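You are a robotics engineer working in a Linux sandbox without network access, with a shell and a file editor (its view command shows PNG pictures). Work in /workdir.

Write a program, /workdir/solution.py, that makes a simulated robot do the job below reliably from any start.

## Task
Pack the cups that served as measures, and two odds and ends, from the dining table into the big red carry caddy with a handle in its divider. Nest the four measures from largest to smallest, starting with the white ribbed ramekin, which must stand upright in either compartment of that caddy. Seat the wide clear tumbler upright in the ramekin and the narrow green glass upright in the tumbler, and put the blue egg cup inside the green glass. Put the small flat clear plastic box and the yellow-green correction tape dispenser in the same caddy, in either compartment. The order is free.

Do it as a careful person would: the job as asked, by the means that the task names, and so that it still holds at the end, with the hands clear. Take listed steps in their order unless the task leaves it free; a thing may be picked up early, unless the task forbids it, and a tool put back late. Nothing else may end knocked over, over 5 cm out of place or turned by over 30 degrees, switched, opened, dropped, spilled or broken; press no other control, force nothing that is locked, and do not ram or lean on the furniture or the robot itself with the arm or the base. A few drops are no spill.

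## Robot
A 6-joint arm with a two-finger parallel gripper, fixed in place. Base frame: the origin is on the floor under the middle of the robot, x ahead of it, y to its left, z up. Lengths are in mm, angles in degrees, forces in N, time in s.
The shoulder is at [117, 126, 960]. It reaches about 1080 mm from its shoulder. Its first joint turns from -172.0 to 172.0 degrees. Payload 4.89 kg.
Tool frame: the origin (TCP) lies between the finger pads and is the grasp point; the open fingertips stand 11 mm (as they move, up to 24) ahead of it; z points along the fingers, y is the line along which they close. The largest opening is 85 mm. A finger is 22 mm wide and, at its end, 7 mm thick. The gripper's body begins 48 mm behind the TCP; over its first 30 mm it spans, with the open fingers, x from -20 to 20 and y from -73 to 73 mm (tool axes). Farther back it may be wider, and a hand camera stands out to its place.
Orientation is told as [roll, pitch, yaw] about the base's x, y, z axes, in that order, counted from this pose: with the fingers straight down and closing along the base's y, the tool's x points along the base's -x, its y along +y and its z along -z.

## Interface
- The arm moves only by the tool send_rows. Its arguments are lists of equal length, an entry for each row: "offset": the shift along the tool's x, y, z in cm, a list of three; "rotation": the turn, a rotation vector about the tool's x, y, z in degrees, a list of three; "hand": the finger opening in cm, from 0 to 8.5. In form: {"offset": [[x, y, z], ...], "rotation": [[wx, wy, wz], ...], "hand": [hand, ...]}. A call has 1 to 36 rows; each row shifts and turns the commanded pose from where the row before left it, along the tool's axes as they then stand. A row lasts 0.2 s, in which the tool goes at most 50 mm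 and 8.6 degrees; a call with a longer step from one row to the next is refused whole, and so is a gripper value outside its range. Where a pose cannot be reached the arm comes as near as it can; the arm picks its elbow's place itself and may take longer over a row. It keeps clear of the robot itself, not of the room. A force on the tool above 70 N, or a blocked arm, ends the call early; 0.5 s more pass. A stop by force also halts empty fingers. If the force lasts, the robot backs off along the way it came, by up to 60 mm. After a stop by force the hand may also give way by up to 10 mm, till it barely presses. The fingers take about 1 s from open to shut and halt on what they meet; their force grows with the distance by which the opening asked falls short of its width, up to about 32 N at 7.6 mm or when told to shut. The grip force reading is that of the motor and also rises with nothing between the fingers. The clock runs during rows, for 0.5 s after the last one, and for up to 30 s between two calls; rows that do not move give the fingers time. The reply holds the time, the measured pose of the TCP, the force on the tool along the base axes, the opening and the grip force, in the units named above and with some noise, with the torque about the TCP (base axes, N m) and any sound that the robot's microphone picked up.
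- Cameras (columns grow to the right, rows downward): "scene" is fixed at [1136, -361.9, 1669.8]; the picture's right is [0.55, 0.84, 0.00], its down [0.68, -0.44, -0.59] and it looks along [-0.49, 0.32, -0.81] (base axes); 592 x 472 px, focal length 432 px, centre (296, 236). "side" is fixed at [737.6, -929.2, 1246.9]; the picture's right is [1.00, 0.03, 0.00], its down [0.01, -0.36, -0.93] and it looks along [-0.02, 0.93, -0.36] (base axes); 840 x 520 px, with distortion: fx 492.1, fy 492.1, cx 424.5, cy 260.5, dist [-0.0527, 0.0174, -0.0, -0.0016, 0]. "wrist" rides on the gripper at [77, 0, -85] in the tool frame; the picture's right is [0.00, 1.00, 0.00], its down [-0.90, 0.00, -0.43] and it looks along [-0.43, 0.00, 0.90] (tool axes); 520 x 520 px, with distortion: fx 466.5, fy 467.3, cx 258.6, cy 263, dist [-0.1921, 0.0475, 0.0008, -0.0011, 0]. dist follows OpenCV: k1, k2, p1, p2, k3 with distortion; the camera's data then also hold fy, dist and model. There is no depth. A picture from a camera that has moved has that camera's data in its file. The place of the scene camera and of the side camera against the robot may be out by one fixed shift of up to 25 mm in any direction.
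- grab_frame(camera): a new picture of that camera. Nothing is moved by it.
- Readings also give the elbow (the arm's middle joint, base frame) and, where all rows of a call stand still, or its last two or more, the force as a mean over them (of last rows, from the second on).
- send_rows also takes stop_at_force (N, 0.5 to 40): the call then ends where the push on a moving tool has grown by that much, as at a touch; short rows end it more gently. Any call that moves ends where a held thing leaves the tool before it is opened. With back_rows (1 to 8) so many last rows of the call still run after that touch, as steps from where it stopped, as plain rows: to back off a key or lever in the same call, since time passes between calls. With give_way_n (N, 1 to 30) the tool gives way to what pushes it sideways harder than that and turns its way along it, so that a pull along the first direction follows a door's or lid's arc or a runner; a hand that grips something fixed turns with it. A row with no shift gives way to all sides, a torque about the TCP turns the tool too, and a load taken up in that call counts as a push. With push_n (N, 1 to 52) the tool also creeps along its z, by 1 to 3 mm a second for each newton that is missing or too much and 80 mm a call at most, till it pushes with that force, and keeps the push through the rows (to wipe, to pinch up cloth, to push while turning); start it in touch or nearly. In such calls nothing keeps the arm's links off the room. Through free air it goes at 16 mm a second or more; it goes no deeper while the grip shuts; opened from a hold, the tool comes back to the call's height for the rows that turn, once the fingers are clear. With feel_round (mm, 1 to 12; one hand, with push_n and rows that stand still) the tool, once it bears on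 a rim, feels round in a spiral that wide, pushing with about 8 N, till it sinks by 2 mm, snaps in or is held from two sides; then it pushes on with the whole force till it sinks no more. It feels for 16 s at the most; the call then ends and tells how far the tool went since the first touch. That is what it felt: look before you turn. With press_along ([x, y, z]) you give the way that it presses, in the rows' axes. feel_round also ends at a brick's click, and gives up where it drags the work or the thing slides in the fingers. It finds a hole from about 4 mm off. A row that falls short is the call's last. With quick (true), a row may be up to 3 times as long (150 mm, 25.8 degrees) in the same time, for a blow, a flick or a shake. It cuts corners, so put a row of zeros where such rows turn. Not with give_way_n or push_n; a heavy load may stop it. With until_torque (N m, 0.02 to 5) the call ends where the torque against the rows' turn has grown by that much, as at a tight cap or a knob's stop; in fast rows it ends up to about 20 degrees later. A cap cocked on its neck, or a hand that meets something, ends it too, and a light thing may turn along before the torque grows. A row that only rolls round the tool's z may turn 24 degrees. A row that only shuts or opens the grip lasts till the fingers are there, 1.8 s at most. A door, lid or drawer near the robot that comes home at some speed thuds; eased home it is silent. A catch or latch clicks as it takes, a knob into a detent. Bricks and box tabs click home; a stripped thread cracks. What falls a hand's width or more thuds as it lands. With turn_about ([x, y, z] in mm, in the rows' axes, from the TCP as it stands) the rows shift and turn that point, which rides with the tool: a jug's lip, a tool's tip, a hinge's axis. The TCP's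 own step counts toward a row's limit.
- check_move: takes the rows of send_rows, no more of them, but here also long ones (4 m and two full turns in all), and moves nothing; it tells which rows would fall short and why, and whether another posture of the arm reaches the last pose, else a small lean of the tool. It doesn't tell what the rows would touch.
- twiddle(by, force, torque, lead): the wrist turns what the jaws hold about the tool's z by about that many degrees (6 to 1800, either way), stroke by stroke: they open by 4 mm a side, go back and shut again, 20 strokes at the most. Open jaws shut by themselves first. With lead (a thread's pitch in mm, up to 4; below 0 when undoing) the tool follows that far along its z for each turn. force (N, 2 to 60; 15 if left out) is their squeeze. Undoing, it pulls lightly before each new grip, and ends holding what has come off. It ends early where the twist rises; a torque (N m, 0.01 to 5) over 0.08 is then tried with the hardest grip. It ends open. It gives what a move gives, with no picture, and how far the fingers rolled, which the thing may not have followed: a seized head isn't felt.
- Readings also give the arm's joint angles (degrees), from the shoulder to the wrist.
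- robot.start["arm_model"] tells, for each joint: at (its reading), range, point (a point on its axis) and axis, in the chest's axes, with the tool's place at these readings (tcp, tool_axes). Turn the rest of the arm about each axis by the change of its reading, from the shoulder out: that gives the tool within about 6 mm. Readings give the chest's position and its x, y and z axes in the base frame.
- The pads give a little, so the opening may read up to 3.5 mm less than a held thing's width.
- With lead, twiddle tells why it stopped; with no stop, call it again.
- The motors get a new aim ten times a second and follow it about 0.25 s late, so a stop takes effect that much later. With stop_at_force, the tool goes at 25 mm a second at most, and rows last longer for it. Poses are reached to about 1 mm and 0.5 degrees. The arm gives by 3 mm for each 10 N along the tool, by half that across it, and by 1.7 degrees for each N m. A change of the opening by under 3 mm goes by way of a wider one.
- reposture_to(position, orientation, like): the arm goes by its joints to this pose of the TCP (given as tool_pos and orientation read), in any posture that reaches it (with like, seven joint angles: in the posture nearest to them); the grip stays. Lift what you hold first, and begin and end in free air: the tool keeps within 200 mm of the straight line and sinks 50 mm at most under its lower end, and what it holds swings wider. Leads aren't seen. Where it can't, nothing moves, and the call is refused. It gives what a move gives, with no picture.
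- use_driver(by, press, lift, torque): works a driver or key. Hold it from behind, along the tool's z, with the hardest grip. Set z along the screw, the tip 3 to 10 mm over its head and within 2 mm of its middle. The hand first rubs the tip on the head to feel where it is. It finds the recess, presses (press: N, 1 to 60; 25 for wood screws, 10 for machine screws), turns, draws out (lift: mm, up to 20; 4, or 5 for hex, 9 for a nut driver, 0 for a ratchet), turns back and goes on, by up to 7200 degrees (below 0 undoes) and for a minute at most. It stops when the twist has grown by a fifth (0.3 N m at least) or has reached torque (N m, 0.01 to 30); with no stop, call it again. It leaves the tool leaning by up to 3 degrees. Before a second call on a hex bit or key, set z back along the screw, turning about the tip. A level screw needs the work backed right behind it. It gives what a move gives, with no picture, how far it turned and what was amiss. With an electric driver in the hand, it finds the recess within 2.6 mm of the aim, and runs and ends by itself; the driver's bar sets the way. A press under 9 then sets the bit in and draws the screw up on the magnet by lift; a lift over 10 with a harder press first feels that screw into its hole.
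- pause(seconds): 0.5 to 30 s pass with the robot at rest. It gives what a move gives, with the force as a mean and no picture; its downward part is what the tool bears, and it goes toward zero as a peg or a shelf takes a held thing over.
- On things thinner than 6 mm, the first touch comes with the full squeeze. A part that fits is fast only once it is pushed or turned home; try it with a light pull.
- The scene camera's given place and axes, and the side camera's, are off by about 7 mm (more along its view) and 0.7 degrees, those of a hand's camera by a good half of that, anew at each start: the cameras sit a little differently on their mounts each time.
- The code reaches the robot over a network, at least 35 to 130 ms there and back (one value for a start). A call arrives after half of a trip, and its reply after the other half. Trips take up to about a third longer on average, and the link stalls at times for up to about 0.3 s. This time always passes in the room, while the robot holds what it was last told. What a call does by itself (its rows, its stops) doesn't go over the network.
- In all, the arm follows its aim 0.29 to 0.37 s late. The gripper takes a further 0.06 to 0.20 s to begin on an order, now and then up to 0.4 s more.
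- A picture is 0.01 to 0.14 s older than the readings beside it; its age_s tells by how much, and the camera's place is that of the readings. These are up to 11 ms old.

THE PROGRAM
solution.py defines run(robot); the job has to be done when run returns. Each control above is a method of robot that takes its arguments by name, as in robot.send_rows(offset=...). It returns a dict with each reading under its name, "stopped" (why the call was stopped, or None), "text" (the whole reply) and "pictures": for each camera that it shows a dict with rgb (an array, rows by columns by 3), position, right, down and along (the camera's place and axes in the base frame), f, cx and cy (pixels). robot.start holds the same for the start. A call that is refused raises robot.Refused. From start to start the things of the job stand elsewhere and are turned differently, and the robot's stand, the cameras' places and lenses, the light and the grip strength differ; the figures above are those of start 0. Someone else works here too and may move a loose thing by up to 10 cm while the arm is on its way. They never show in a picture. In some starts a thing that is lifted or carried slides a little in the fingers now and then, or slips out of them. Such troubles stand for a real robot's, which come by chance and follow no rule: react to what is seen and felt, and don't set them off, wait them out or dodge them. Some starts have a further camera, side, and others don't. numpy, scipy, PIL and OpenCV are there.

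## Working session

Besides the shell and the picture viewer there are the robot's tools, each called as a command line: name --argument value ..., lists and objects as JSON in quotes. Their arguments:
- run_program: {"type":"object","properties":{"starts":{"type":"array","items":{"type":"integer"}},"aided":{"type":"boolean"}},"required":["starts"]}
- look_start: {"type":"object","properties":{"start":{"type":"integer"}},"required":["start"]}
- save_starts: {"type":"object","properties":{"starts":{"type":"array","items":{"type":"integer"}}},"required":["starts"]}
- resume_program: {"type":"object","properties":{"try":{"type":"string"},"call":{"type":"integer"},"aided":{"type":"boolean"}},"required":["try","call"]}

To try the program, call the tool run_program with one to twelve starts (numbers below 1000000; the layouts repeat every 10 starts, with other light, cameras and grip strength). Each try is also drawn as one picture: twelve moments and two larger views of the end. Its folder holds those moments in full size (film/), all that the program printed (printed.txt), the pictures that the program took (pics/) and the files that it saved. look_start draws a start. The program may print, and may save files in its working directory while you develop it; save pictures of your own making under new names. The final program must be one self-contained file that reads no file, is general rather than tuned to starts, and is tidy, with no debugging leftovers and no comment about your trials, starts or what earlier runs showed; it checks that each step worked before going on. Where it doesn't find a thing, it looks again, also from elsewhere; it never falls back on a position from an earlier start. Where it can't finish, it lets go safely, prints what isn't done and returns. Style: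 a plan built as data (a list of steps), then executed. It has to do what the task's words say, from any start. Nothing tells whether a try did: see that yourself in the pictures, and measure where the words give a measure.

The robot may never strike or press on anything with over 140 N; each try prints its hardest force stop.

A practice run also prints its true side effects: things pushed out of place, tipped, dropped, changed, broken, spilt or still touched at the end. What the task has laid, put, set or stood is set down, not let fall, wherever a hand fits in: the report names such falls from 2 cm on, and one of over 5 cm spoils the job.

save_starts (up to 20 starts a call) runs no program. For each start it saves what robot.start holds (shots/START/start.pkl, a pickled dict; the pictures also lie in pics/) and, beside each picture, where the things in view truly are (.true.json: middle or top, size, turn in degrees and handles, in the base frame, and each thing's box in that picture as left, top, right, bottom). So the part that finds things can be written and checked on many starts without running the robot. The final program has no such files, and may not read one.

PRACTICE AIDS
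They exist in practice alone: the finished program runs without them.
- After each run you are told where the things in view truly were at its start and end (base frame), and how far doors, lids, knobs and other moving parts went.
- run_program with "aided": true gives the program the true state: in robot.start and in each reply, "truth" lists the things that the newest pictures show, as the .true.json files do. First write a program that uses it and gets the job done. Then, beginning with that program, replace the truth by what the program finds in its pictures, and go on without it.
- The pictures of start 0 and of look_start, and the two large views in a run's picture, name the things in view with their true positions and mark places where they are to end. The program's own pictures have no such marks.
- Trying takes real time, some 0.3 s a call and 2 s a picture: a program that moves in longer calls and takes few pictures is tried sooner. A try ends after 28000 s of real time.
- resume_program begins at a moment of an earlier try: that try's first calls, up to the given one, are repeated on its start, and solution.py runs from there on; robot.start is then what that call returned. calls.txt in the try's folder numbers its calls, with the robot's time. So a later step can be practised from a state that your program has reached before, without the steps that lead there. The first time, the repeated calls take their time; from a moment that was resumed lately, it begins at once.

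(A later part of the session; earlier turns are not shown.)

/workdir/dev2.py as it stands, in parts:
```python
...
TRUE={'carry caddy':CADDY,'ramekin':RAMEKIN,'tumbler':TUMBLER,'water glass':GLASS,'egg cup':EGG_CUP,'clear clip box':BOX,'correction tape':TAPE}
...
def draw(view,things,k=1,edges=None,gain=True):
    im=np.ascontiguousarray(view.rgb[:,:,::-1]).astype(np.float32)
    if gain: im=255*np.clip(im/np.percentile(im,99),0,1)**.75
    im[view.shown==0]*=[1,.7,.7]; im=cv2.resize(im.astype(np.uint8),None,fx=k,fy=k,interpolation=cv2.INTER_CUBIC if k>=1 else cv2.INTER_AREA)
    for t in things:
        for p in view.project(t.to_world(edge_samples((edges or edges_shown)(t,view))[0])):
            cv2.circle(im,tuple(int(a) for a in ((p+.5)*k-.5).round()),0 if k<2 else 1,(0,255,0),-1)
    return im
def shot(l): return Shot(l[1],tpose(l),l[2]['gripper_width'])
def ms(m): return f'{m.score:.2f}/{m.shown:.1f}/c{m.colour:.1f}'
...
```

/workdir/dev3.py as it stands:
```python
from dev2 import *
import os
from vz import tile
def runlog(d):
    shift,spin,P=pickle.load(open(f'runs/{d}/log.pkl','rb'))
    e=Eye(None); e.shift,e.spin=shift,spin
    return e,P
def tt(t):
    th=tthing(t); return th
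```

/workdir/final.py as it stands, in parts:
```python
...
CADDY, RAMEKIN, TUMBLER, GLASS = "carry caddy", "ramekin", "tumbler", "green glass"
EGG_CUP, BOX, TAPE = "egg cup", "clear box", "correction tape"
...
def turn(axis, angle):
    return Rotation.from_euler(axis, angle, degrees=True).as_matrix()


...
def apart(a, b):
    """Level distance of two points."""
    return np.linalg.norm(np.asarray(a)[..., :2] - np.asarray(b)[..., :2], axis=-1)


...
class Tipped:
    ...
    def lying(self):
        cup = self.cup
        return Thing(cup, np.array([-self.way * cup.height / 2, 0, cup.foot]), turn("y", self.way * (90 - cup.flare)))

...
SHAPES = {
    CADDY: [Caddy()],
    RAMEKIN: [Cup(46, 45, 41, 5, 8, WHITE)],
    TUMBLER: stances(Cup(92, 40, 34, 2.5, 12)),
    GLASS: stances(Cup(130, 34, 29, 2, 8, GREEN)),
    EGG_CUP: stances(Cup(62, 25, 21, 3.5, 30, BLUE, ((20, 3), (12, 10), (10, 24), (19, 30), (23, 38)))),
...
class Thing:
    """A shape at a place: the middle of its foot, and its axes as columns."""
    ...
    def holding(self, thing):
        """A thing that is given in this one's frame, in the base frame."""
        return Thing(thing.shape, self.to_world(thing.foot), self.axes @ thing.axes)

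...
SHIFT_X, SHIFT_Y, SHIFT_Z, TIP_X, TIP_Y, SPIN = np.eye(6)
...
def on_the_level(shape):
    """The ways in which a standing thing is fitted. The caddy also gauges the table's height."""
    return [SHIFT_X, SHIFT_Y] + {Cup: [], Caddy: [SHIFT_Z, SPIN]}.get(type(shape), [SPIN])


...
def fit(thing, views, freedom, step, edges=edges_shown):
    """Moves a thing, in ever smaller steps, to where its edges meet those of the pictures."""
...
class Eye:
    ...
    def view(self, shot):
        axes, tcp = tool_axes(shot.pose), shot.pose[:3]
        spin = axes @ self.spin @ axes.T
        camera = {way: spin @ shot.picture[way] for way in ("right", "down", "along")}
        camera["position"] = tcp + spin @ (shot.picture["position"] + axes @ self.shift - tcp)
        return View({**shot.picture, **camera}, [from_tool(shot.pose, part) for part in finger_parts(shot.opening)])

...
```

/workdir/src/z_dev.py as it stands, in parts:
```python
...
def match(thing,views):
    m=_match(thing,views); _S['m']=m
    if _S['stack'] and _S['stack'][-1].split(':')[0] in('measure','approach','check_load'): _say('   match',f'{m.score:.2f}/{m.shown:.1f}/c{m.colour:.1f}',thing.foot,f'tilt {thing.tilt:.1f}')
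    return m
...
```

run_program --starts '[40,43,44,47]' --aided true

```text
start 40: the program ran to its end; ended at 943 s after 531 calls; force stops 0; side effects: glass tipped; picture: runs/015_start40/film.png
truly, at the start (base frame, mm): ramekin middle [621.0, -180.0, 795.0], turned 179.0 degrees; carry caddy middle [741.0, 50.0, 876.0], turned 0.0 degrees; tumbler middle [760.0, -200.0, 816.0], turned 180.0 degrees; water glass middle [937.0, -361.0, 835.0], turned 154.0 degrees; egg cup middle [650.0, -320.0, 801.0], turned 180.0 degrees; clear clip box middle [635.0, -437.0, 781.0], turned -175.0 degrees; correction tape middle [809.0, -370.0, 792.0], turned -32.0 degrees; coral t-shirt middle [370.0, -26.0, 806.0], its own corners (two of the hem, then the upper outer ends) [[433.0, 281.0, 705.0], [243.0, 229.0, 627.0], [261.0, -245.0, 614.0], [647.0, -141.0, 771.0]], the middle of its top edge [397.0, -283.0, 822.0], 56% lying open
truly, at the end (base frame, mm): ramekin middle [664.0, -10.0, 798.0], turned -114.0 degrees; carry caddy middle [743.0, 51.0, 875.0], turned 0.0 degrees; tumbler middle [665.0, -9.0, 828.0], turned -125.0 degrees; water glass middle [785.0, -258.0, 802.0], turned 88.0 degrees; egg cup middle [650.0, -320.0, 801.0], turned 180.0 degrees; clear clip box middle [663.0, 116.0, 786.0], turned 89.0 degrees; correction tape middle [762.0, -5.0, 797.0], turned 90.0 degrees; kraft gift bag middle [968.0, -76.0, 851.0], turned -96.0 degrees; kraft gift bag middle [1064.0, -52.0, 853.0], turned -94.0 degrees; large envelope middle [829.0, 335.0, 848.0], turned -124.0 degrees; envelope middle [659.0, 301.0, 772.0], turned -92.0 degrees; envelope middle [792.0, 334.0, 818.0], turned -115.0 degrees; large envelope middle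 [798.0, 319.0, 795.0], turned -80.0 degrees; envelope middle [830.0, 320.0, 808.0], turned -112.0 degrees; large envelope middle [801.0, 337.0, 823.0], turned -131.0 degrees; envelope middle [692.0, 316.0, 777.0], turned -80.0 degrees
Not done: the green glass into the tumbler (the hand has no room or no reach to take it)
Not done: the egg cup into the green glass (the green glass is not in its place)
 808.7 tipped green glass [1056.2 -450.4  769. ] 15 1 err[ 271.2 -192.4    1. ] tilt88
 808.7 TROUBLE ['carry_out:green glass'] move_thing:green glass the hand has no room or no reach to take it [ 834.  -347
 825.0 tipped green glass [1055.8 -451.4  769. ] 14 1 err[ 270.8 -193.4    1. ] tilt88
 825.0 TROUBLE ['carry_out:green glass'] move_thing:green glass the hand has no room or no reach to take it [ 835.2 -344
 843.6 tipped green glass [1056.  -451.2  769. ] 14 1 err[ 271.  -193.2    1. ] tilt88
 843.6 TROUBLE ['carry_out:green glass'] move_thing:green glass the hand has no room or no reach to take it [ 835.4 -349
 860.1 tipped green glass [1054.7 -451.2  769. ] 14 1 err[ 269.7 -193.2    1. ] tilt88
 860.1 TROUBLE ['carry_out:green glass'] move_thing:green glass the hand has no room or no reach to take it [ 834.6 -344
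 877.0 tipped green glass [1056.  -450.6  769. ] 15 1 err[ 271.  -192.6    1. ] tilt88
 877.0 TROUBLE ['carry_out:green glass'] move_thing:green glass the hand has no room or no reach to take it [ 837.8 -349
 894.1 tipped green glass [1055.8 -451.   769. ] 14 1 err[ 270.8 -193.     1. ] tilt88
 894.1 TROUBLE ['carry_out:green glass'] move_thing:green glass the hand has no room or no reach to take it [ 835.3 -348
 914.0 RESULT green glass the hand has no room or no reach to take it
 942.3 end

start 43: the program ran to its end; ended at 512 s after 268 calls; force stops 0; side effects: tumbler tipped; tumbler was dropped, not set down; picture: runs/015_start43/film.png
truly, at the start (base frame, mm): ramekin middle [383.0, -566.0, 795.0], turned 134.0 degrees; carry caddy middle [630.0, -488.0, 876.0], turned -45.0 degrees; tumbler middle [467.0, -679.0, 816.0], turned 135.0 degrees; water glass middle [431.0, -792.0, 835.0], turned 105.0 degrees; egg cup middle [304.0, -686.0, 801.0], turned 135.0 degrees; clear clip box middle [210.0, -758.0, 781.0], turned 140.0 degrees; correction tape middle [493.0, -892.0, 792.0], turned 3.0 degrees; gym towel middle [-181.0, -582.0, 871.0], its own corners [[-155.0, -737.0, 894.0], [-35.0, -601.0, 849.0], [-178.0, -475.0, 773.0], [-330.0, -564.0, 824.0]], 72% lying open; navy jacket middle [-254.0, -700.0, 771.0], turned 47.0 degrees
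truly, at the end (base frame, mm): ramekin middle [530.0, -475.0, 798.0], turned -162.0 degrees; carry caddy middle [630.0, -489.0, 876.0], turned -45.0 degrees; tumbler middle [362.0, -540.0, 819.0], turned 123.0 degrees; water glass middle [431.0, -792.0, 835.0], turned 105.0 degrees; egg cup middle [304.0, -686.0, 801.0], turned 135.0 degrees; clear clip box middle [617.0, -389.0, 786.0], turned -135.0 degrees; correction tape middle [641.0, -591.0, 797.0], turned 45.0 degrees; kraft gift bag middle [702.0, -738.0, 851.0], turned -141.0 degrees; kraft gift bag middle [786.0, -789.0, 853.0], turned -139.0 degrees; large envelope middle [894.0, -349.0, 848.0], turned -169.0 degrees; envelope middle [884.0, -361.0, 808.0], turned -157.0 degrees; envelope middle [912.0, -355.0, 852.0], turned -156.0 degrees; large envelope middle [861.0, -339.0, 795.0], turned -125.0 degrees; envelope middle [867.0, -324.0, 818.0], turned -160.0 degrees; large envelope middle [875.0, -328.0, 823.0], turned -176.0 degrees; envelope middle [910.0, -335.0, 866.0], turned -121.0 degrees
Not done: the tumbler into the ramekin (the tumbler is nowhere to be seen)
Not done: the green glass into the tumbler (the tumbler is not in its place)
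Not done: the egg cup into the green glass (the green glass is not in its place)
  35.9 survey table 769.0 [ 3.5  6.5 -6. ] [-4.8 -1.4  0.6] missing []
 130.2 TROUBLE ['carry_out:tumbler'] pick:tumbler practice drop [ 438.  -602.6  952.7    0.1   40.2  -38.6] 85.4
 141.3 sight tumbler False 0.05 [ 466.2 -678.5  769. ] err[ 104.2 -138.5   -4. ] tilt68
 233.8 TROUBLE ['carry_out:tumbler'] locate:tumbler the tumbler is nowhere to be seen [ 714.8   17.7 1150.2   -0.2    1.
 233.8 RESULT tumbler the tumbler is nowhere to be seen
 381.9 sight tumbler False 0.06 [ 466.2 -678.5  769. ] err[ 104.2 -138.5   -4. ] tilt68
 466.8 sight tumbler False 0.05 [ 116.2 -806.1  768.5] err[-245.8 -266.1  -10.5] tilt68
 480.2 TROUBLE ['carry_out:tumbler'] locate:tumbler the tumbler is nowhere to be seen [ 714.9   19.9 1148.2    0.1    2.
 480.2 RESULT tumbler the tumbler is nowhere to be seen
 511.6 end

start 44: the program ran to its end; ended at 714 s after 435 calls; force stops 0; side effects: tumbler tipped; picture: runs/015_start44/film.png
truly, at the start (base frame, mm): ramekin middle [671.0, -130.0, 795.0], turned 179.0 degrees; carry caddy middle [791.0, 100.0, 876.0], turned 0.0 degrees; tumbler middle [810.0, -150.0, 816.0], turned 180.0 degrees; water glass middle [914.0, -257.0, 835.0], turned -38.0 degrees; egg cup middle [700.0, -270.0, 801.0], turned -180.0 degrees; clear clip box middle [685.0, -387.0, 781.0], turned -175.0 degrees; correction tape middle [837.0, -365.0, 792.0], turned -57.0 degrees; gym towel middle [283.0, -539.0, 871.0], its own corners [[412.0, -631.0, 894.0], [400.0, -449.0, 849.0], [210.0, -462.0, 773.0], [166.0, -632.0, 824.0]], 72% lying open
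truly, at the end (base frame, mm): ramekin middle [713.0, 35.0, 798.0], turned -120.0 degrees; carry caddy middle [793.0, 98.0, 876.0], turned 1.0 degrees; tumbler middle [633.0, -198.0, 807.0], turned 117.0 degrees; water glass middle [914.0, -257.0, 835.0], turned -38.0 degrees; egg cup middle [700.0, -270.0, 801.0], turned -180.0 degrees; clear clip box middle [712.0, 159.0, 786.0], turned 90.0 degrees; correction tape middle [812.0, 36.0, 797.0], turned -89.0 degrees; kraft gift bag middle [1018.0, -26.0, 851.0], turned -96.0 degrees; kraft gift bag middle [1114.0, -2.0, 853.0], turned -94.0 degrees; large envelope middle [879.0, 385.0, 848.0], turned -124.0 degrees; envelope middle [709.0, 351.0, 772.0], turned -92.0 degrees; envelope middle [842.0, 384.0, 818.0], turned -115.0 degrees; large envelope middle [848.0, 369.0, 795.0], turned -80.0 degrees; envelope middle [880.0, 370.0, 808.0], turned -112.0 degrees; large envelope middle [851.0, 387.0, 823.0], turned -131.0 degrees; envelope middle [742.0, 366.0, 777.0], turned -80.0 degrees
Not done: the tumbler into the ramekin (it is no longer where it was)
Not done: the green glass into the tumbler (the tumbler is not in its place)
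Not done: the egg cup into the green glass (the green glass is not in its place)
 572.9 tipped tumbler [ 631.9 -197.4  768.8] 24 -1 err[-1.1  0.6  1.8] tilt88
 578.3 TROUBLE ['carry_out:tumbler'] approach:tumbler it is no longer where it was [ 601.9 -210.   846.1    0.1  -35.   
 591.3 tipped tumbler [ 631.9 -197.6  768.8] 25 -1 err[-1.1  0.4  1.8] tilt88
 596.7 TROUBLE ['carry_out:tumbler'] approach:tumbler it is no longer where it was [ 602.9 -209.7  846.4    0.4  -35.1  
 610.1 tipped tumbler [ 631.9 -197.6  768.8] 24 -1 err[-1.1  0.4  1.8] tilt88
 615.8 TROUBLE ['carry_out:tumbler'] approach:tumbler it is no longer where it was [ 601.6 -208.7  847.4    0.1  -34.9  
 629.4 tipped tumbler [ 631.7 -197.6  768.8] 24 -1 err[-1.3  0.4  1.8] tilt88
 634.8 TROUBLE ['carry_out:tumbler'] approach:tumbler it is no longer where it was [ 602.3 -211.2  848.     0.   -34.9  
 648.3 tipped tumbler [ 631.9 -197.4  768.8] 25 -1 err[-1.1  0.6  1.8] tilt88
 653.6 TROUBLE ['carry_out:tumbler'] approach:tumbler it is no longer where it was [ 601.9 -209.9  849.1    0.2  -35.1  
 666.9 tipped tumbler [ 632.1 -197.4  768.8] 24 -1 err[-0.9  0.6  1.8] tilt88
 672.2 TROUBLE ['carry_out:tumbler'] approach:tumbler it is no longer where it was [ 602.6 -211.6  848.6    0.   -35.1  
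 686.0 RESULT tumbler it is no longer where it was
 714.0 end

start 47: the program ran to its end; ended at 689 s after 383 calls; force stops 0; side effects: none; picture: runs/015_start47/film.png
truly, at the start (base frame, mm): ramekin middle [621.0, -130.0, 795.0], turned 179.0 degrees; carry caddy middle [741.0, 100.0, 876.0], turned 0.0 degrees; tumbler middle [760.0, -150.0, 816.0], turned 180.0 degrees; water glass middle [911.0, -285.0, 835.0], turned -88.0 degrees; egg cup middle [650.0, -270.0, 801.0], turned 180.0 degrees; clear clip box middle [635.0, -388.0, 781.0], turned -175.0 degrees; correction tape middle [810.0, -330.0, 792.0], turned 27.0 degrees
truly, at the end (base frame, mm): ramekin middle [662.0, 36.0, 798.0], turned -121.0 degrees; carry caddy middle [741.0, 98.0, 876.0], turned 0.0 degrees; tumbler middle [663.0, 36.0, 829.0], turned -85.0 degrees; water glass middle [662.0, 36.0, 860.0], turned -76.0 degrees; egg cup middle [659.0, 38.0, 835.0], turned -95.0 degrees; clear clip box middle [659.0, 158.0, 786.0], turned 90.0 degrees; correction tape middle [780.0, 40.0, 797.0], turned 90.0 degrees; kraft gift bag middle [968.0, -26.0, 851.0], turned -96.0 degrees; kraft gift bag middle [1064.0, -3.0, 853.0], turned -94.0 degrees; large envelope middle [829.0, 385.0, 848.0], turned -124.0 degrees; envelope middle [792.0, 384.0, 818.0], turned -115.0 degrees; large envelope middle [798.0, 369.0, 795.0], turned -81.0 degrees; large envelope middle [801.0, 387.0, 823.0], turned -131.0 degrees; envelope middle [659.0, 351.0, 772.0], turned -92.0 degrees; envelope middle [846.0, 394.0, 852.0], turned -111.0 degrees; envelope middle [830.0, 406.0, 866.0], turned -76.0 degrees
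  35.7 survey table 767.8 [-1.5 -0.   1.8] [ 1.2 -2.2  1.7] missing []
 129.6 TROUBLE ['carry_out:tumbler'] pick:tumbler practice drop [ 767.6 -128.4  951.1    0.4   39.8   22.4] 85.2
 214.8 TROUBLE ['carry_out:green glass'] pick:green glass practice drop [ 754.7 -200.2  975.3   -0.3   39.9   17.4] 79.3
 225.3 sight green glass False 0.10 [ 911.4 -285.5  767.8] err[129.4 -96.5  30.8] tilt88
 244.2 tipped green glass [ 783.  -188.   767.2] 19 1 err[ 1.   1.  -0.8] tilt88
 292.6 tipped green glass [ 621.5 -129.6  767.8] -15 1 err[ 1.5 -0.6 -1.2] tilt89
 410.5 TROUBLE ['carry_out:egg cup'] pick:egg cup practice drop [ 635.  -260.4  878.7   -0.2  -49.9    8.6] 2.5
 424.0 sight egg cup False 0.24 [ 650.8 -270.4  767.8] err[-75.2 -31.4   5.8] tilt86
 429.1 tipped egg cup [ 726.9 -238.1  767.8] 19 1 err[ 0.9  0.9 -0.2] tilt86
 688.3 end
```

```bash
cd /workdir && for s in 40 44; do echo == $s; awk '/practice drop/{f=1} f' runs/015_start$s/log.txt | grep -vE "  match| pic " | cut -c1-165 | head -$([ $s = 40 ] && echo 48 || echo 14); done; grep -A3 "tipped tumbler" runs/015_start44/log.txt | head -5 | cut -c1-150
```

```text
== 40
       131.5 TROUBLE ['carry_out:tumbler'] pick:tumbler practice drop [ 767.8 -179.4  951.    -0.4   40.    18.6] 85.3
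         138.9 sight ramekin True 0.80 [663.9 -12.  772.2] err[ 1.9 -0.  -2.8] tilt0
         143.2 sight tumbler False 0.01 [ 759.4 -200.   769. ] err[139.4  42.    7. ] tilt87
       143.2 search tumbler 2 None
     153.2 search tumbler 3 None
     153.2 search tumbler 1 (array([681.3, -20.5, 768.5]), 0, 'Cup', 92, [0.51, 1.0, 2.0], 'err[ 61.3 221.5   6.5] tilt87')
     170.5 search tumbler 3 (array([ 618.7, -245.1,  768.5]), 23, 'Tipped', 80, [0.48, 2.22, 2.0], 'err[-1.3 -3.1  0.5] tilt87')
         179.1 sight tumbler True 0.45 [ 620.6 -240.5  768.5] err[0.6 1.5 0.5] tilt87
       179.1 tipped tumbler [ 620.6 -240.5  768.5] 24 -1 err[0.6 1.5 0.5] tilt87
       184.9 TROUBLE ['carry_out:tumbler'] approach:tumbler it is no longer where it was [ 590.9 -252.8  847.6    0.1  -34.9   23.5] 85.3
         194.5 sight ramekin True 0.79 [664.1 -11.8 771.5] err[ 2.1  0.2 -3.5] tilt0
         198.5 sight tumbler True 0.43 [ 620.6 -240.5  768.5] err[0.6 1.5 0.5] tilt87
       198.5 tipped tumbler [ 620.6 -240.5  768.5] 23 -1 err[0.6 1.5 0.5] tilt87
       204.2 TROUBLE ['carry_out:tumbler'] approach:tumbler it is no longer where it was [ 590.  -251.1  848.3    0.1  -35.    23.2] 85.3
         213.8 sight ramekin True 0.80 [664.1 -11.8 771.5] err[ 2.1  0.2 -3.5] tilt0
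         217.8 sight tumbler True 0.43 [ 620.6 -240.5  768.5] err[0.6 1.5 0.5] tilt87
       217.8 tipped tumbler [ 620.6 -240.5  768.5] 23 -1 err[0.6 1.5 0.5] tilt87
       223.6 TROUBLE ['carry_out:tumbler'] approach:tumbler it is no longer where it was [ 590.7 -255.5  848.3    0.1  -34.9   23.7] 85.3
         233.2 sight ramekin True 0.80 [664.3 -12.  771.3] err[ 2.3 -0.  -3.7] tilt0
         237.4 sight tumbler True 0.43 [ 620.4 -240.5  768.5] err[0.4 1.5 0.5] tilt87
       237.4 tipped tumbler [ 620.4 -240.5  768.5] 23 -1 err[0.4 1.5 0.5] tilt87
       242.8 TROUBLE ['carry_out:tumbler'] approach:tumbler it is no longer where it was [ 590.5 -254.6  848.5   -0.1  -34.7   23.5] 85.3
         252.3 sight ramekin True 0.79 [664.3 -11.7 771.3] err[ 2.3  0.3 -3.7] tilt0
         256.5 sight tumbler True 0.42 [ 620.2 -240.3  768.5] err[0.2 1.7 0.5] tilt87
       256.5 tipped tumbler [ 620.2 -240.3  768.5] 23 -1 err[0.2 1.7 0.5] tilt87
       262.2 TROUBLE ['carry_out:tumbler'] approach:tumbler it is no longer where it was [ 588.8 -251.4  847.8    0.2  -35.    23.1] 85.3
         272.0 sight ramekin True 0.80 [664.1 -11.8 772.2] err[ 2.1  0.2 -2.8] tilt0
         275.8 sight tumbler True 0.43 [ 620.4 -240.3  768.5] err[0.4 1.7 0.5] tilt87
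       275.8 tipped tumbler [ 620.4 -240.3  768.5] 23 -1 err[0.4 1.7 0.5] tilt87
       281.9 TROUBLE ['carry_out:tumbler'] approach:tumbler it is no longer where it was [ 590.1 -252.4  847.6    0.3  -35.    22.9] 85.3
         291.5 sight ramekin True 0.80 [664.1 -11.8 772.1] err[ 2.1  0.2 -2.9] tilt0
         297.4 sight tumbler True 0.44 [ 620.4 -240.3  768.5] err[0.4 1.7 0.5] tilt87
       297.4 tipped tumbler [ 620.4 -240.3  768.5] 24 -1 err[0.4 1.7 0.5] tilt87
       302.7 TROUBLE ['carry_out:tumbler'] approach:tumbler it is no longer where it was [ 592.3 -251.2  847.6    0.4  -35.1   23.5] 85.3
         312.1 sight ramekin True 0.80 [664.3 -12.  771.7] err[ 2.3 -0.  -3.3] tilt0
         316.4 sight tumbler True 0.43 [ 620.4 -240.8  768.5] err[0.4 1.2 0.5] tilt87
   316.4 RESULT tumbler it is no longer where it was
         320.9 sight clear box True 0.73 [ 635.6 -437.2  769. ] err[ 0.6 -0.2 -1. ] tilt0
       328.0 grasp [ 636.5 -436.9  797.1    0.   -10.     4.7] shift [0.8 0.2 0. ] mid [ 3.1  0.  16.9] err[ 1.4  0.  -1. ] tilt0
         330.6 feel False left [-2.3 -0.5  0.3 -0.1  0.1  0.3]
         332.6 opening 0 44.9 42.5
         336.8 load clear box mid [-1.6  0.  26.8] tilt 1.9 err[ 5.8  0.7 -4.2] tilt2
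     336.8 landing 1.0 [660.5 113.9 809.8   0.   -8.  -90.2]
         347.1 feel False left [ 0.7  1.  -0.   0.2 -0.  -0.1]
         347.1 load clear box mid [-1.6  0.  26.6] tilt 0.2 err[ 0.3 -5.4 -4.3] tilt0
         357.5 feel True left [ 0.3 -0.5 10.1  0.2 -0.  -0.1]
         359.1 opening 57 57.6 0.1
         373.0 sight carry caddy True 0.74 [740.8  50.  768.8] err[ -0.2   0.  -48.2] tilt0
== 44
       132.0 TROUBLE ['carry_out:tumbler'] pick:tumbler practice drop [ 782.4 -122.   954.3   -0.2   39.6   23.9] 85.2
         139.1 sight ramekin True 0.82 [712.3  38.2 771.2] err[ 2.3  0.2 -3.8] tilt0
         143.3 sight tumbler False 0.01 [ 809.9 -149.8  768.8] err[176.9  48.2   7.8] tilt88
       143.3 search tumbler 2 None
     152.8 search tumbler 3 None
     152.8 search tumbler 1 (array([721.6,  43. , 768.8]), 0, 'Cup', 92, [0.58, 1.0, 2.0], 'err[ 88.6 241.    7.8] tilt88')
     170.9 search tumbler 3 None
     182.5 search tumbler 3 None
     195.1 search tumbler 3 (array([ 631.1, -197.4,  768.8]), 26, 'Tipped', 80, [0.49, 2.86, 2.0], 'err[-1.9  0.6  1.8] tilt88')
         203.6 sight tumbler True 0.51 [ 631.5 -197.   768.8] err[-1.5  1.   1.8] tilt88
       203.6 tipped tumbler [ 631.5 -197.   768.8] 24 -1 err[-1.5  1.   1.8] tilt88
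       208.9 TROUBLE ['carry_out:tumbler'] approach:tumbler it is no longer where it was [ 602.1 -210.5  848.2    0.3  -34.9   24.2] 85.2
         218.2 sight ramekin True 0.81 [712.3  37.7 771.4] err[ 2.3 -0.3 -3.6] tilt0
         221.9 sight tumbler True 0.52 [ 632.1 -197.6  768.8] err[-0.9  0.4  1.8] tilt88
       203.6 tipped tumbler [ 631.5 -197.   768.8] 24 -1 err[-1.5  1.   1.8] tilt88
       208.9 pic 45 wrist [ 602.1 -210.5  848.2    0.3  -34.9   24.2] 85.2 lag [-0.  -0.3 -0.9]
       208.9    match 0.22/1.0/c2.0 [ 634.5 -197.5  768.8] tilt 0.0
       208.9 TROUBLE ['carry_out:tumbler'] approach:tumbler it is no longer where it was [ 602.1 -210.5  848.2    0.3  -34.9   24.2] 85.2
--
```

```bash
cd /workdir && awk '/225.3 sight/{f=1} f' runs/015_start47/log.txt | grep -vE " pic " | grep -E "tipped|grasp|load|landing|feel|opening|sight|RESULT" | cut -c1-140 | head -56
```

```text
         225.3 sight green glass False 0.10 [ 911.4 -285.5  767.8] err[129.4 -96.5  30.8] tilt88
         244.2 sight green glass True 0.62 [ 783.  -188.   767.2] err[ 1.   1.  -0.8] tilt88
       244.2 tipped green glass [ 783.  -188.   767.2] 19 1 err[ 1.   1.  -0.8] tilt88
       253.0 grasp [ 786.5 -186.2  806.9    0.     0.    18.9] shift [-0.2  0.5  0. ] mid [ 3.9 -0.   5.6] err[ 0.8  1.5 -0.8] tilt88
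         255.7 feel False left [ 1.1  0.6  1.   0.3 -0.2  0.3]
         257.6 opening 0 62.5 37.0
         261.9 load green glass mid [ 4.  -0.  12.1] tilt 0.4 err[ 3.1  1.2 -5.5] tilt88
     261.9 landing 1.0 [ 626.6 -131.7  813.9   -0.     0.   345. ]
         274.2 feel False left [ 0.5  1.4  1.5 -0.1 -0.1  0. ]
         274.2 load green glass mid [ 4.2 -0.   5.6] tilt 2.9 err[ 3.  -0.2  0.8] tilt88
         277.4 feel True left [ 0.1 -0.1 16.  -0.1  0.1  0. ]
         278.9 opening 75 75.8 0.0
         288.5 sight tumbler True 0.69 [662.   36.5 781.2] err[-1.  -0.5 -1.8] tilt0
         292.6 sight green glass True 0.62 [ 621.5 -129.6  767.8] err[ 1.5 -0.6 -1.2] tilt89
       292.6 tipped green glass [ 621.5 -129.6  767.8] -15 1 err[ 1.5 -0.6 -1.2] tilt89
       297.2 grasp [ 672.7 -144.5  799.7    0.    35.   -14.7] shift [-0.8 -1.2  0. ] mid [43.8  0.  31.2] err[ 0.7 -1.8 -1.2] tilt89
         301.1 feel False left [ 0.9  0.6  1.5 -0.3 -0.2 -0.7]
         303.0 opening 0 65.8 37.1
         307.1 load green glass mid [41.   0.  35.3] tilt 87.6 err[ 1.4 -1.2 -3.3] tilt86
     307.1 landing 1.0 [ 909.3 -283.9  886.7    0.   -52.8  315. ]
         321.3 feel False left [ 2.1 -0.8 -1.1  0.1 -0.2  0.1]
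         321.3 load green glass mid [41.2  0.  35.4] tilt 0.2 err[ 2.  -3.1  1.4] tilt2
         324.5 feel True left [-0.5  0.1 16.2  0.1 -0.1 -0.5]
         326.1 opening 79 79.2 0.0
         335.4 sight tumbler True 0.70 [661.   35.8 782.2] err[-2.  -0.2 -0.8] tilt0
         340.1 sight green glass True 0.79 [ 911.3 -284.8  767.8] err[ 1.3 -0.8 -2.2] tilt0
       343.7 grasp [ 913.5 -284.9  887.8    0.   -10.   -12.1] shift [0.5 0.2 0. ] mid [11.3  0.  53.9] err[ 1.8 -0.5 -2.2] tilt0
         347.6 feel False left [ 0.2  0.4 -0.5 -0.1  0.2  0.2]
         349.5 opening 0 66.8 37.2
         353.8 load green glass mid [11.  -0.  52.5] tilt 0.2 err[ 0.7  0.  -0.9] tilt0
     353.8 landing 1.0 [661.9  37.3 912.8   0.  -10.   60.1]
         362.9 feel False left [ 1.5  0.7 -0.4 -0.2 -0.1  0.2]
         362.9 load green glass mid [12.6 -0.  51.5] tilt 0.4 err[-0.1 -0.  -0.5] tilt0
         371.6 feel True left [ 0.3  0.7 12.5 -0.1  0.2  0.2]
         373.4 opening 79 79.4 0.1
         381.9 sight tumbler True 0.39 [660.7  35.6 780.3] err[-2.3 -0.4 -2.7] tilt0
         385.0 sight green glass True 0.71 [661.2  35.6 795.5] err[-0.8 -0.4  0.5] tilt0
   385.0 RESULT green glass None
         389.4 sight egg cup True 0.82 [ 650.6 -270.2  767.8] err[ 0.6 -0.2 -2.2] tilt0
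       393.9 grasp [ 650.8 -270.4  838.6    0.     0.     8.5] shift [ 0.2 -0.2  0. ] mid [ 0.   0.  39.9] err[ 0.8 -0.4 -2.2] tilt0
         396.6 feel False left [ 0.3 -0.2 -1.   0.1 -0.1  0. ]
         398.4 opening 19 18.2 0.0
         402.9 load egg cup mid [ 0.   0.  39.9] tilt 0.2 err[ 1.3 -0.3 -2.9] tilt0
         407.9 opening 3 2.5 0.1
         419.4 sight green glass True 0.71 [661.   35.8 795.7] err[-1.  -0.2  0.7] tilt0
         424.0 sight egg cup False 0.24 [ 650.8 -270.4  767.8] err[-75.2 -31.4   5.8] tilt86
         429.1 sight egg cup True 0.71 [ 726.9 -238.1  767.8] err[ 0.9  0.9 -0.2] tilt86
       429.1 tipped egg cup [ 726.9 -238.1  767.8] 19 1 err[ 0.9  0.9 -0.2] tilt86
       435.4 grasp [ 747.3 -231.5  796.2    0.    35.    18.8] shift [-0.5 -0.5  0. ] mid [14.9  0.  17.1] err[ 0.4  0.4 -0.2] tilt86
         438.2 feel False left [-0.2  0.1  0.1  0.   0.   0. ]
         440.7 opening 0 48.8 37.6
         445.0 load egg cup mid [16.8 -0.  12.7] tilt 77.3 err[1.4 0.5 3.5] tilt86
     445.0 landing 1.0 [ 646.8 -271.2  819.4   -0.   -42.4  195. ]
         461.4 feel False left [ 1.4  0.6  0.3 -0.1  0.2  0. ]
         461.4 load egg cup mid [16.8 -0.  12.7] tilt 0.2 err[3.  0.4 3. ] tilt9
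         464.4 feel True left [-0.4  0.2 19.6  0.1 -0.2  0.1]
```

```bash
cd /workdir && awk '/practice drop/{n++} n>=2' runs/015_start40/log.txt | grep -E "search|sight green|tipped|drop| pic " | cut -c1-150 | head -16; grep -n -B6 "153.2 search tumbler 3" runs/015_start40/log.txt | grep pic | cut -c1-60;  cat > t_v2.py <<'E'
from dev3 import *
e,P=runlog('015_start44'); ims=[]
th=Thing(SHAPES[TUMBLER][2],np.array([631.5,-197,768.8]),turn('z',24))
v=e.view(shot(P[45])); ims.append(draw(v,[th])); cup=th.holding(th.shape.lying()); ims.append(draw(v,[cup]))
f=fit(cup,[v],[SHIFT_X,SHIFT_Y,SPIN],2); print('as cup',ms(match(f,[v])),f.foot-cup.foot)
i=[k for k,l in enumerate(P) if l[0].endswith('locate:tumbler') and l[1]['rgb'].shape[0]==520][:3]
V=[e.view(shot(P[k])) for k in i]; print(i,ms(match(fit(th,V,on_the_level(th.shape),3),V)))
ims.append(draw(V[1],[th]))
cv2.imwrite('v1.png',cv2.resize(np.hstack(ims),None,fx=.8,fy=.8))
E
python3 t_v2.py
```

```text
       759.4 TROUBLE ['carry_out:green glass'] pick:green glass practice drop [ 740.7 -278.1  978.7   -0.2   30.2  -15.6] 79.9
       765.2 pic 149 wrist [ 702.8   -9.7 1018.8    0.1   10.1   -0. ] 85.1 lag [ 0.3 -0.4 -1. ]
       766.6 pic 150 wrist [ 648.7   -8.8 1018.9   -0.1    1.8    0.4] 85.1 lag [ 0.3 -0.4 -0.9]
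       769.5 pic 151 wrist [ 803.  -312.8 1019.4    0.1   10.5  -30.3] 85.1 lag [ 0.5 -0.3 -0.5]
       771.0 pic 152 wrist [ 847.3 -321.6 1018.1   -0.1    1.5  -30.6] 85.1 lag [ 0.7 -0.5 -1.1]
         771.0 sight green glass False 0.08 [ 938.  -361.1  769. ] err[ 153.  -103.1   32. ] tilt88
       771.0 search green glass 2 None
     775.5 pic 153 wrist [ 819.4 -226.  1151.1    0.     1.6 -100.6] 85.1 lag [ 0.1 -0.4 -1.3]
     778.4 pic 154 wrist [ 768.8 -283.9 1148.4    0.1    5.6  -30.4] 85.1 lag [ 0.2 -0.1 -0.9]
     781.2 pic 155 wrist [ 758.7 -368.5 1149.3   -0.4    1.5   39.6] 85.1 lag [ 0.2 -0.4 -1.2]
     781.2 search green glass 3 (array([1063.1, -451.7,  769. ]), 18, 'Tipped', 68, [0.38, 1.99, 4.83], 'err[ 278.1 -193.7    1. ] tilt88')
       788.7 pic 156 wrist [ 794.7 -335.1 1017.    -0.4   10.5  -31.4] 85.1 lag [ 0.1 -0.3 -0.7]
       790.6 pic 157 wrist [ 838.4 -347.7 1018.9    0.4    1.7  -31.2] 85.1 lag [ 0.2 -0.1 -0.8]
         790.6 sight green glass True 0.38 [1056.2 -451.2  769. ] err[ 271.2 -193.2    1. ] tilt88
       790.6 tipped green glass [1056.2 -451.2  769. ] 15 1 err[ 271.2 -193.2    1. ] tilt88
       802.4 pic 158 wrist [ 704.6  -10.8 1018.6   -0.1   10.3    0.1] 85.1 lag [ 0.6 -0.5 -0.8]
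117-     147.5 pic 30 wrist [ 770.8 -101.9 1149.9   -0.1    
118-     150.4 pic 31 wrist [ 718.3 -179.5 1149.     0.4    
119-     153.2 pic 32 wrist [ 687.2 -268.  1148.3    0.2    
as cup 0.67/1.0/c2.0 [ 3.78 -3.    0.  ]
[30, 31, 32] 0.49/2.7/c2.0
```

View /workdir/v1.png

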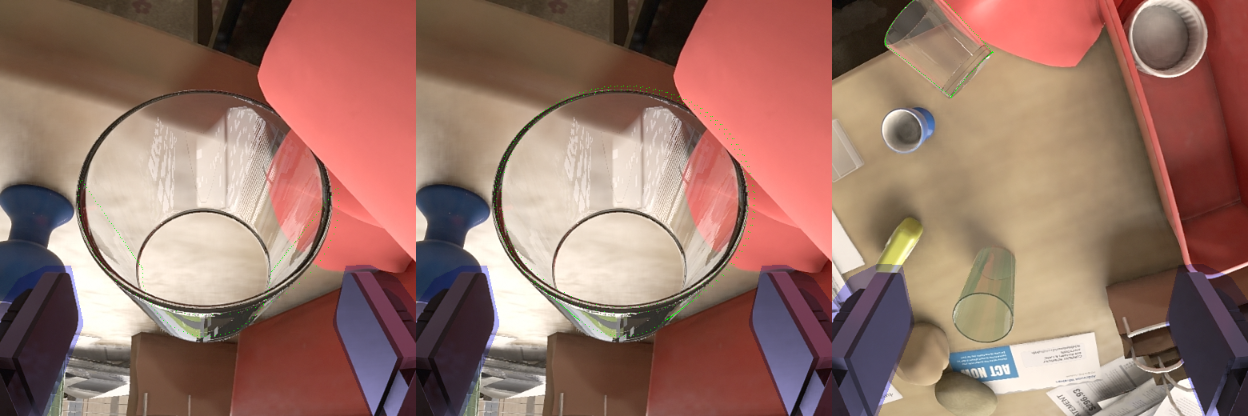

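```bash
cd /workdir && cat > t_lie3.py <<'E'
from dev3 import *
INV={v:k for k,v in TRUE.items()}
cases=[]
for d in sorted(glob.glob('runs/014_*')+glob.glob('runs/015_*')+['runs/013_start47']):
    e,P=runlog(d[5:]); seen=set()
    for i in range(len(P)-2):
        L=P[i:i+3]
        if not all(l[1]['rgb'].shape[:2]==(520,520) and l[2]['tool_pos'][2]>1130 and 'check' not in l[0] for l in L): continue
        if abs(L[1][2]['orientation'][1]-5.4)>1.5: continue
        T={t['name']:t for l in L for t in l[3]}
        for n in (TUMBLER,GLASS,EGG_CUP):
            t=T.get(INV[n])
            if not t or not 84<t['tilt']<93 or t['centre'][2]<780: continue
            c0=np.r_[t['centre'][:2],769.5]; V=[e.view(shot(l)) for l in L]
            spot=V[1].position+V[1].axes[:,2]*330; key=(n,tuple(np.round(c0[:2]/20)),tuple(np.round(spot[:2]/40)))
            if key in seen or apart(spot,c0)>260: continue
            seen.add(key); sh=SHAPES[n][1]
            b=max((fit(Thing(sh,c0,turn('z',y)),V[:],on_the_level(sh),3) for y in range(0,360,12)),key=lambda t:match(t,V).score)
            m=match(b,V)
            if m.shown>1.3: cases.append((d[5:],i,n,b.foot,b.yaw,m.score,np.r_[spot[:2],769.5]))
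pickle.dump(cases,open('lie_cases.pkl','wb'))
for n in (TUMBLER,GLASS,EGG_CUP): print(n,[round(float(c[5]),2) for c in cases if c[2]==n])
E
time python3 t_lie3.py
```

```text
tumbler [0.39, 0.44, 0.38, 0.54, 0.42, 0.44, 0.5, 0.51, 0.42, 0.47, 0.39, 0.51, 0.47, 0.49, 0.58, 0.52, 0.5]
green glass [0.54, 0.55, 0.56, 0.54, 0.55, 0.57, 0.49, 0.59, 0.58, 0.59, 0.6, 0.55, 0.5, 0.57, 0.43, 0.48, 0.43]
egg cup [0.69, 0.54, 0.57, 0.58, 0.65, 0.65, 0.6, 0.63, 0.61, 0.69, 0.66]
real	0m57.231s
user	0m56.019s
sys	0m0.725s
```

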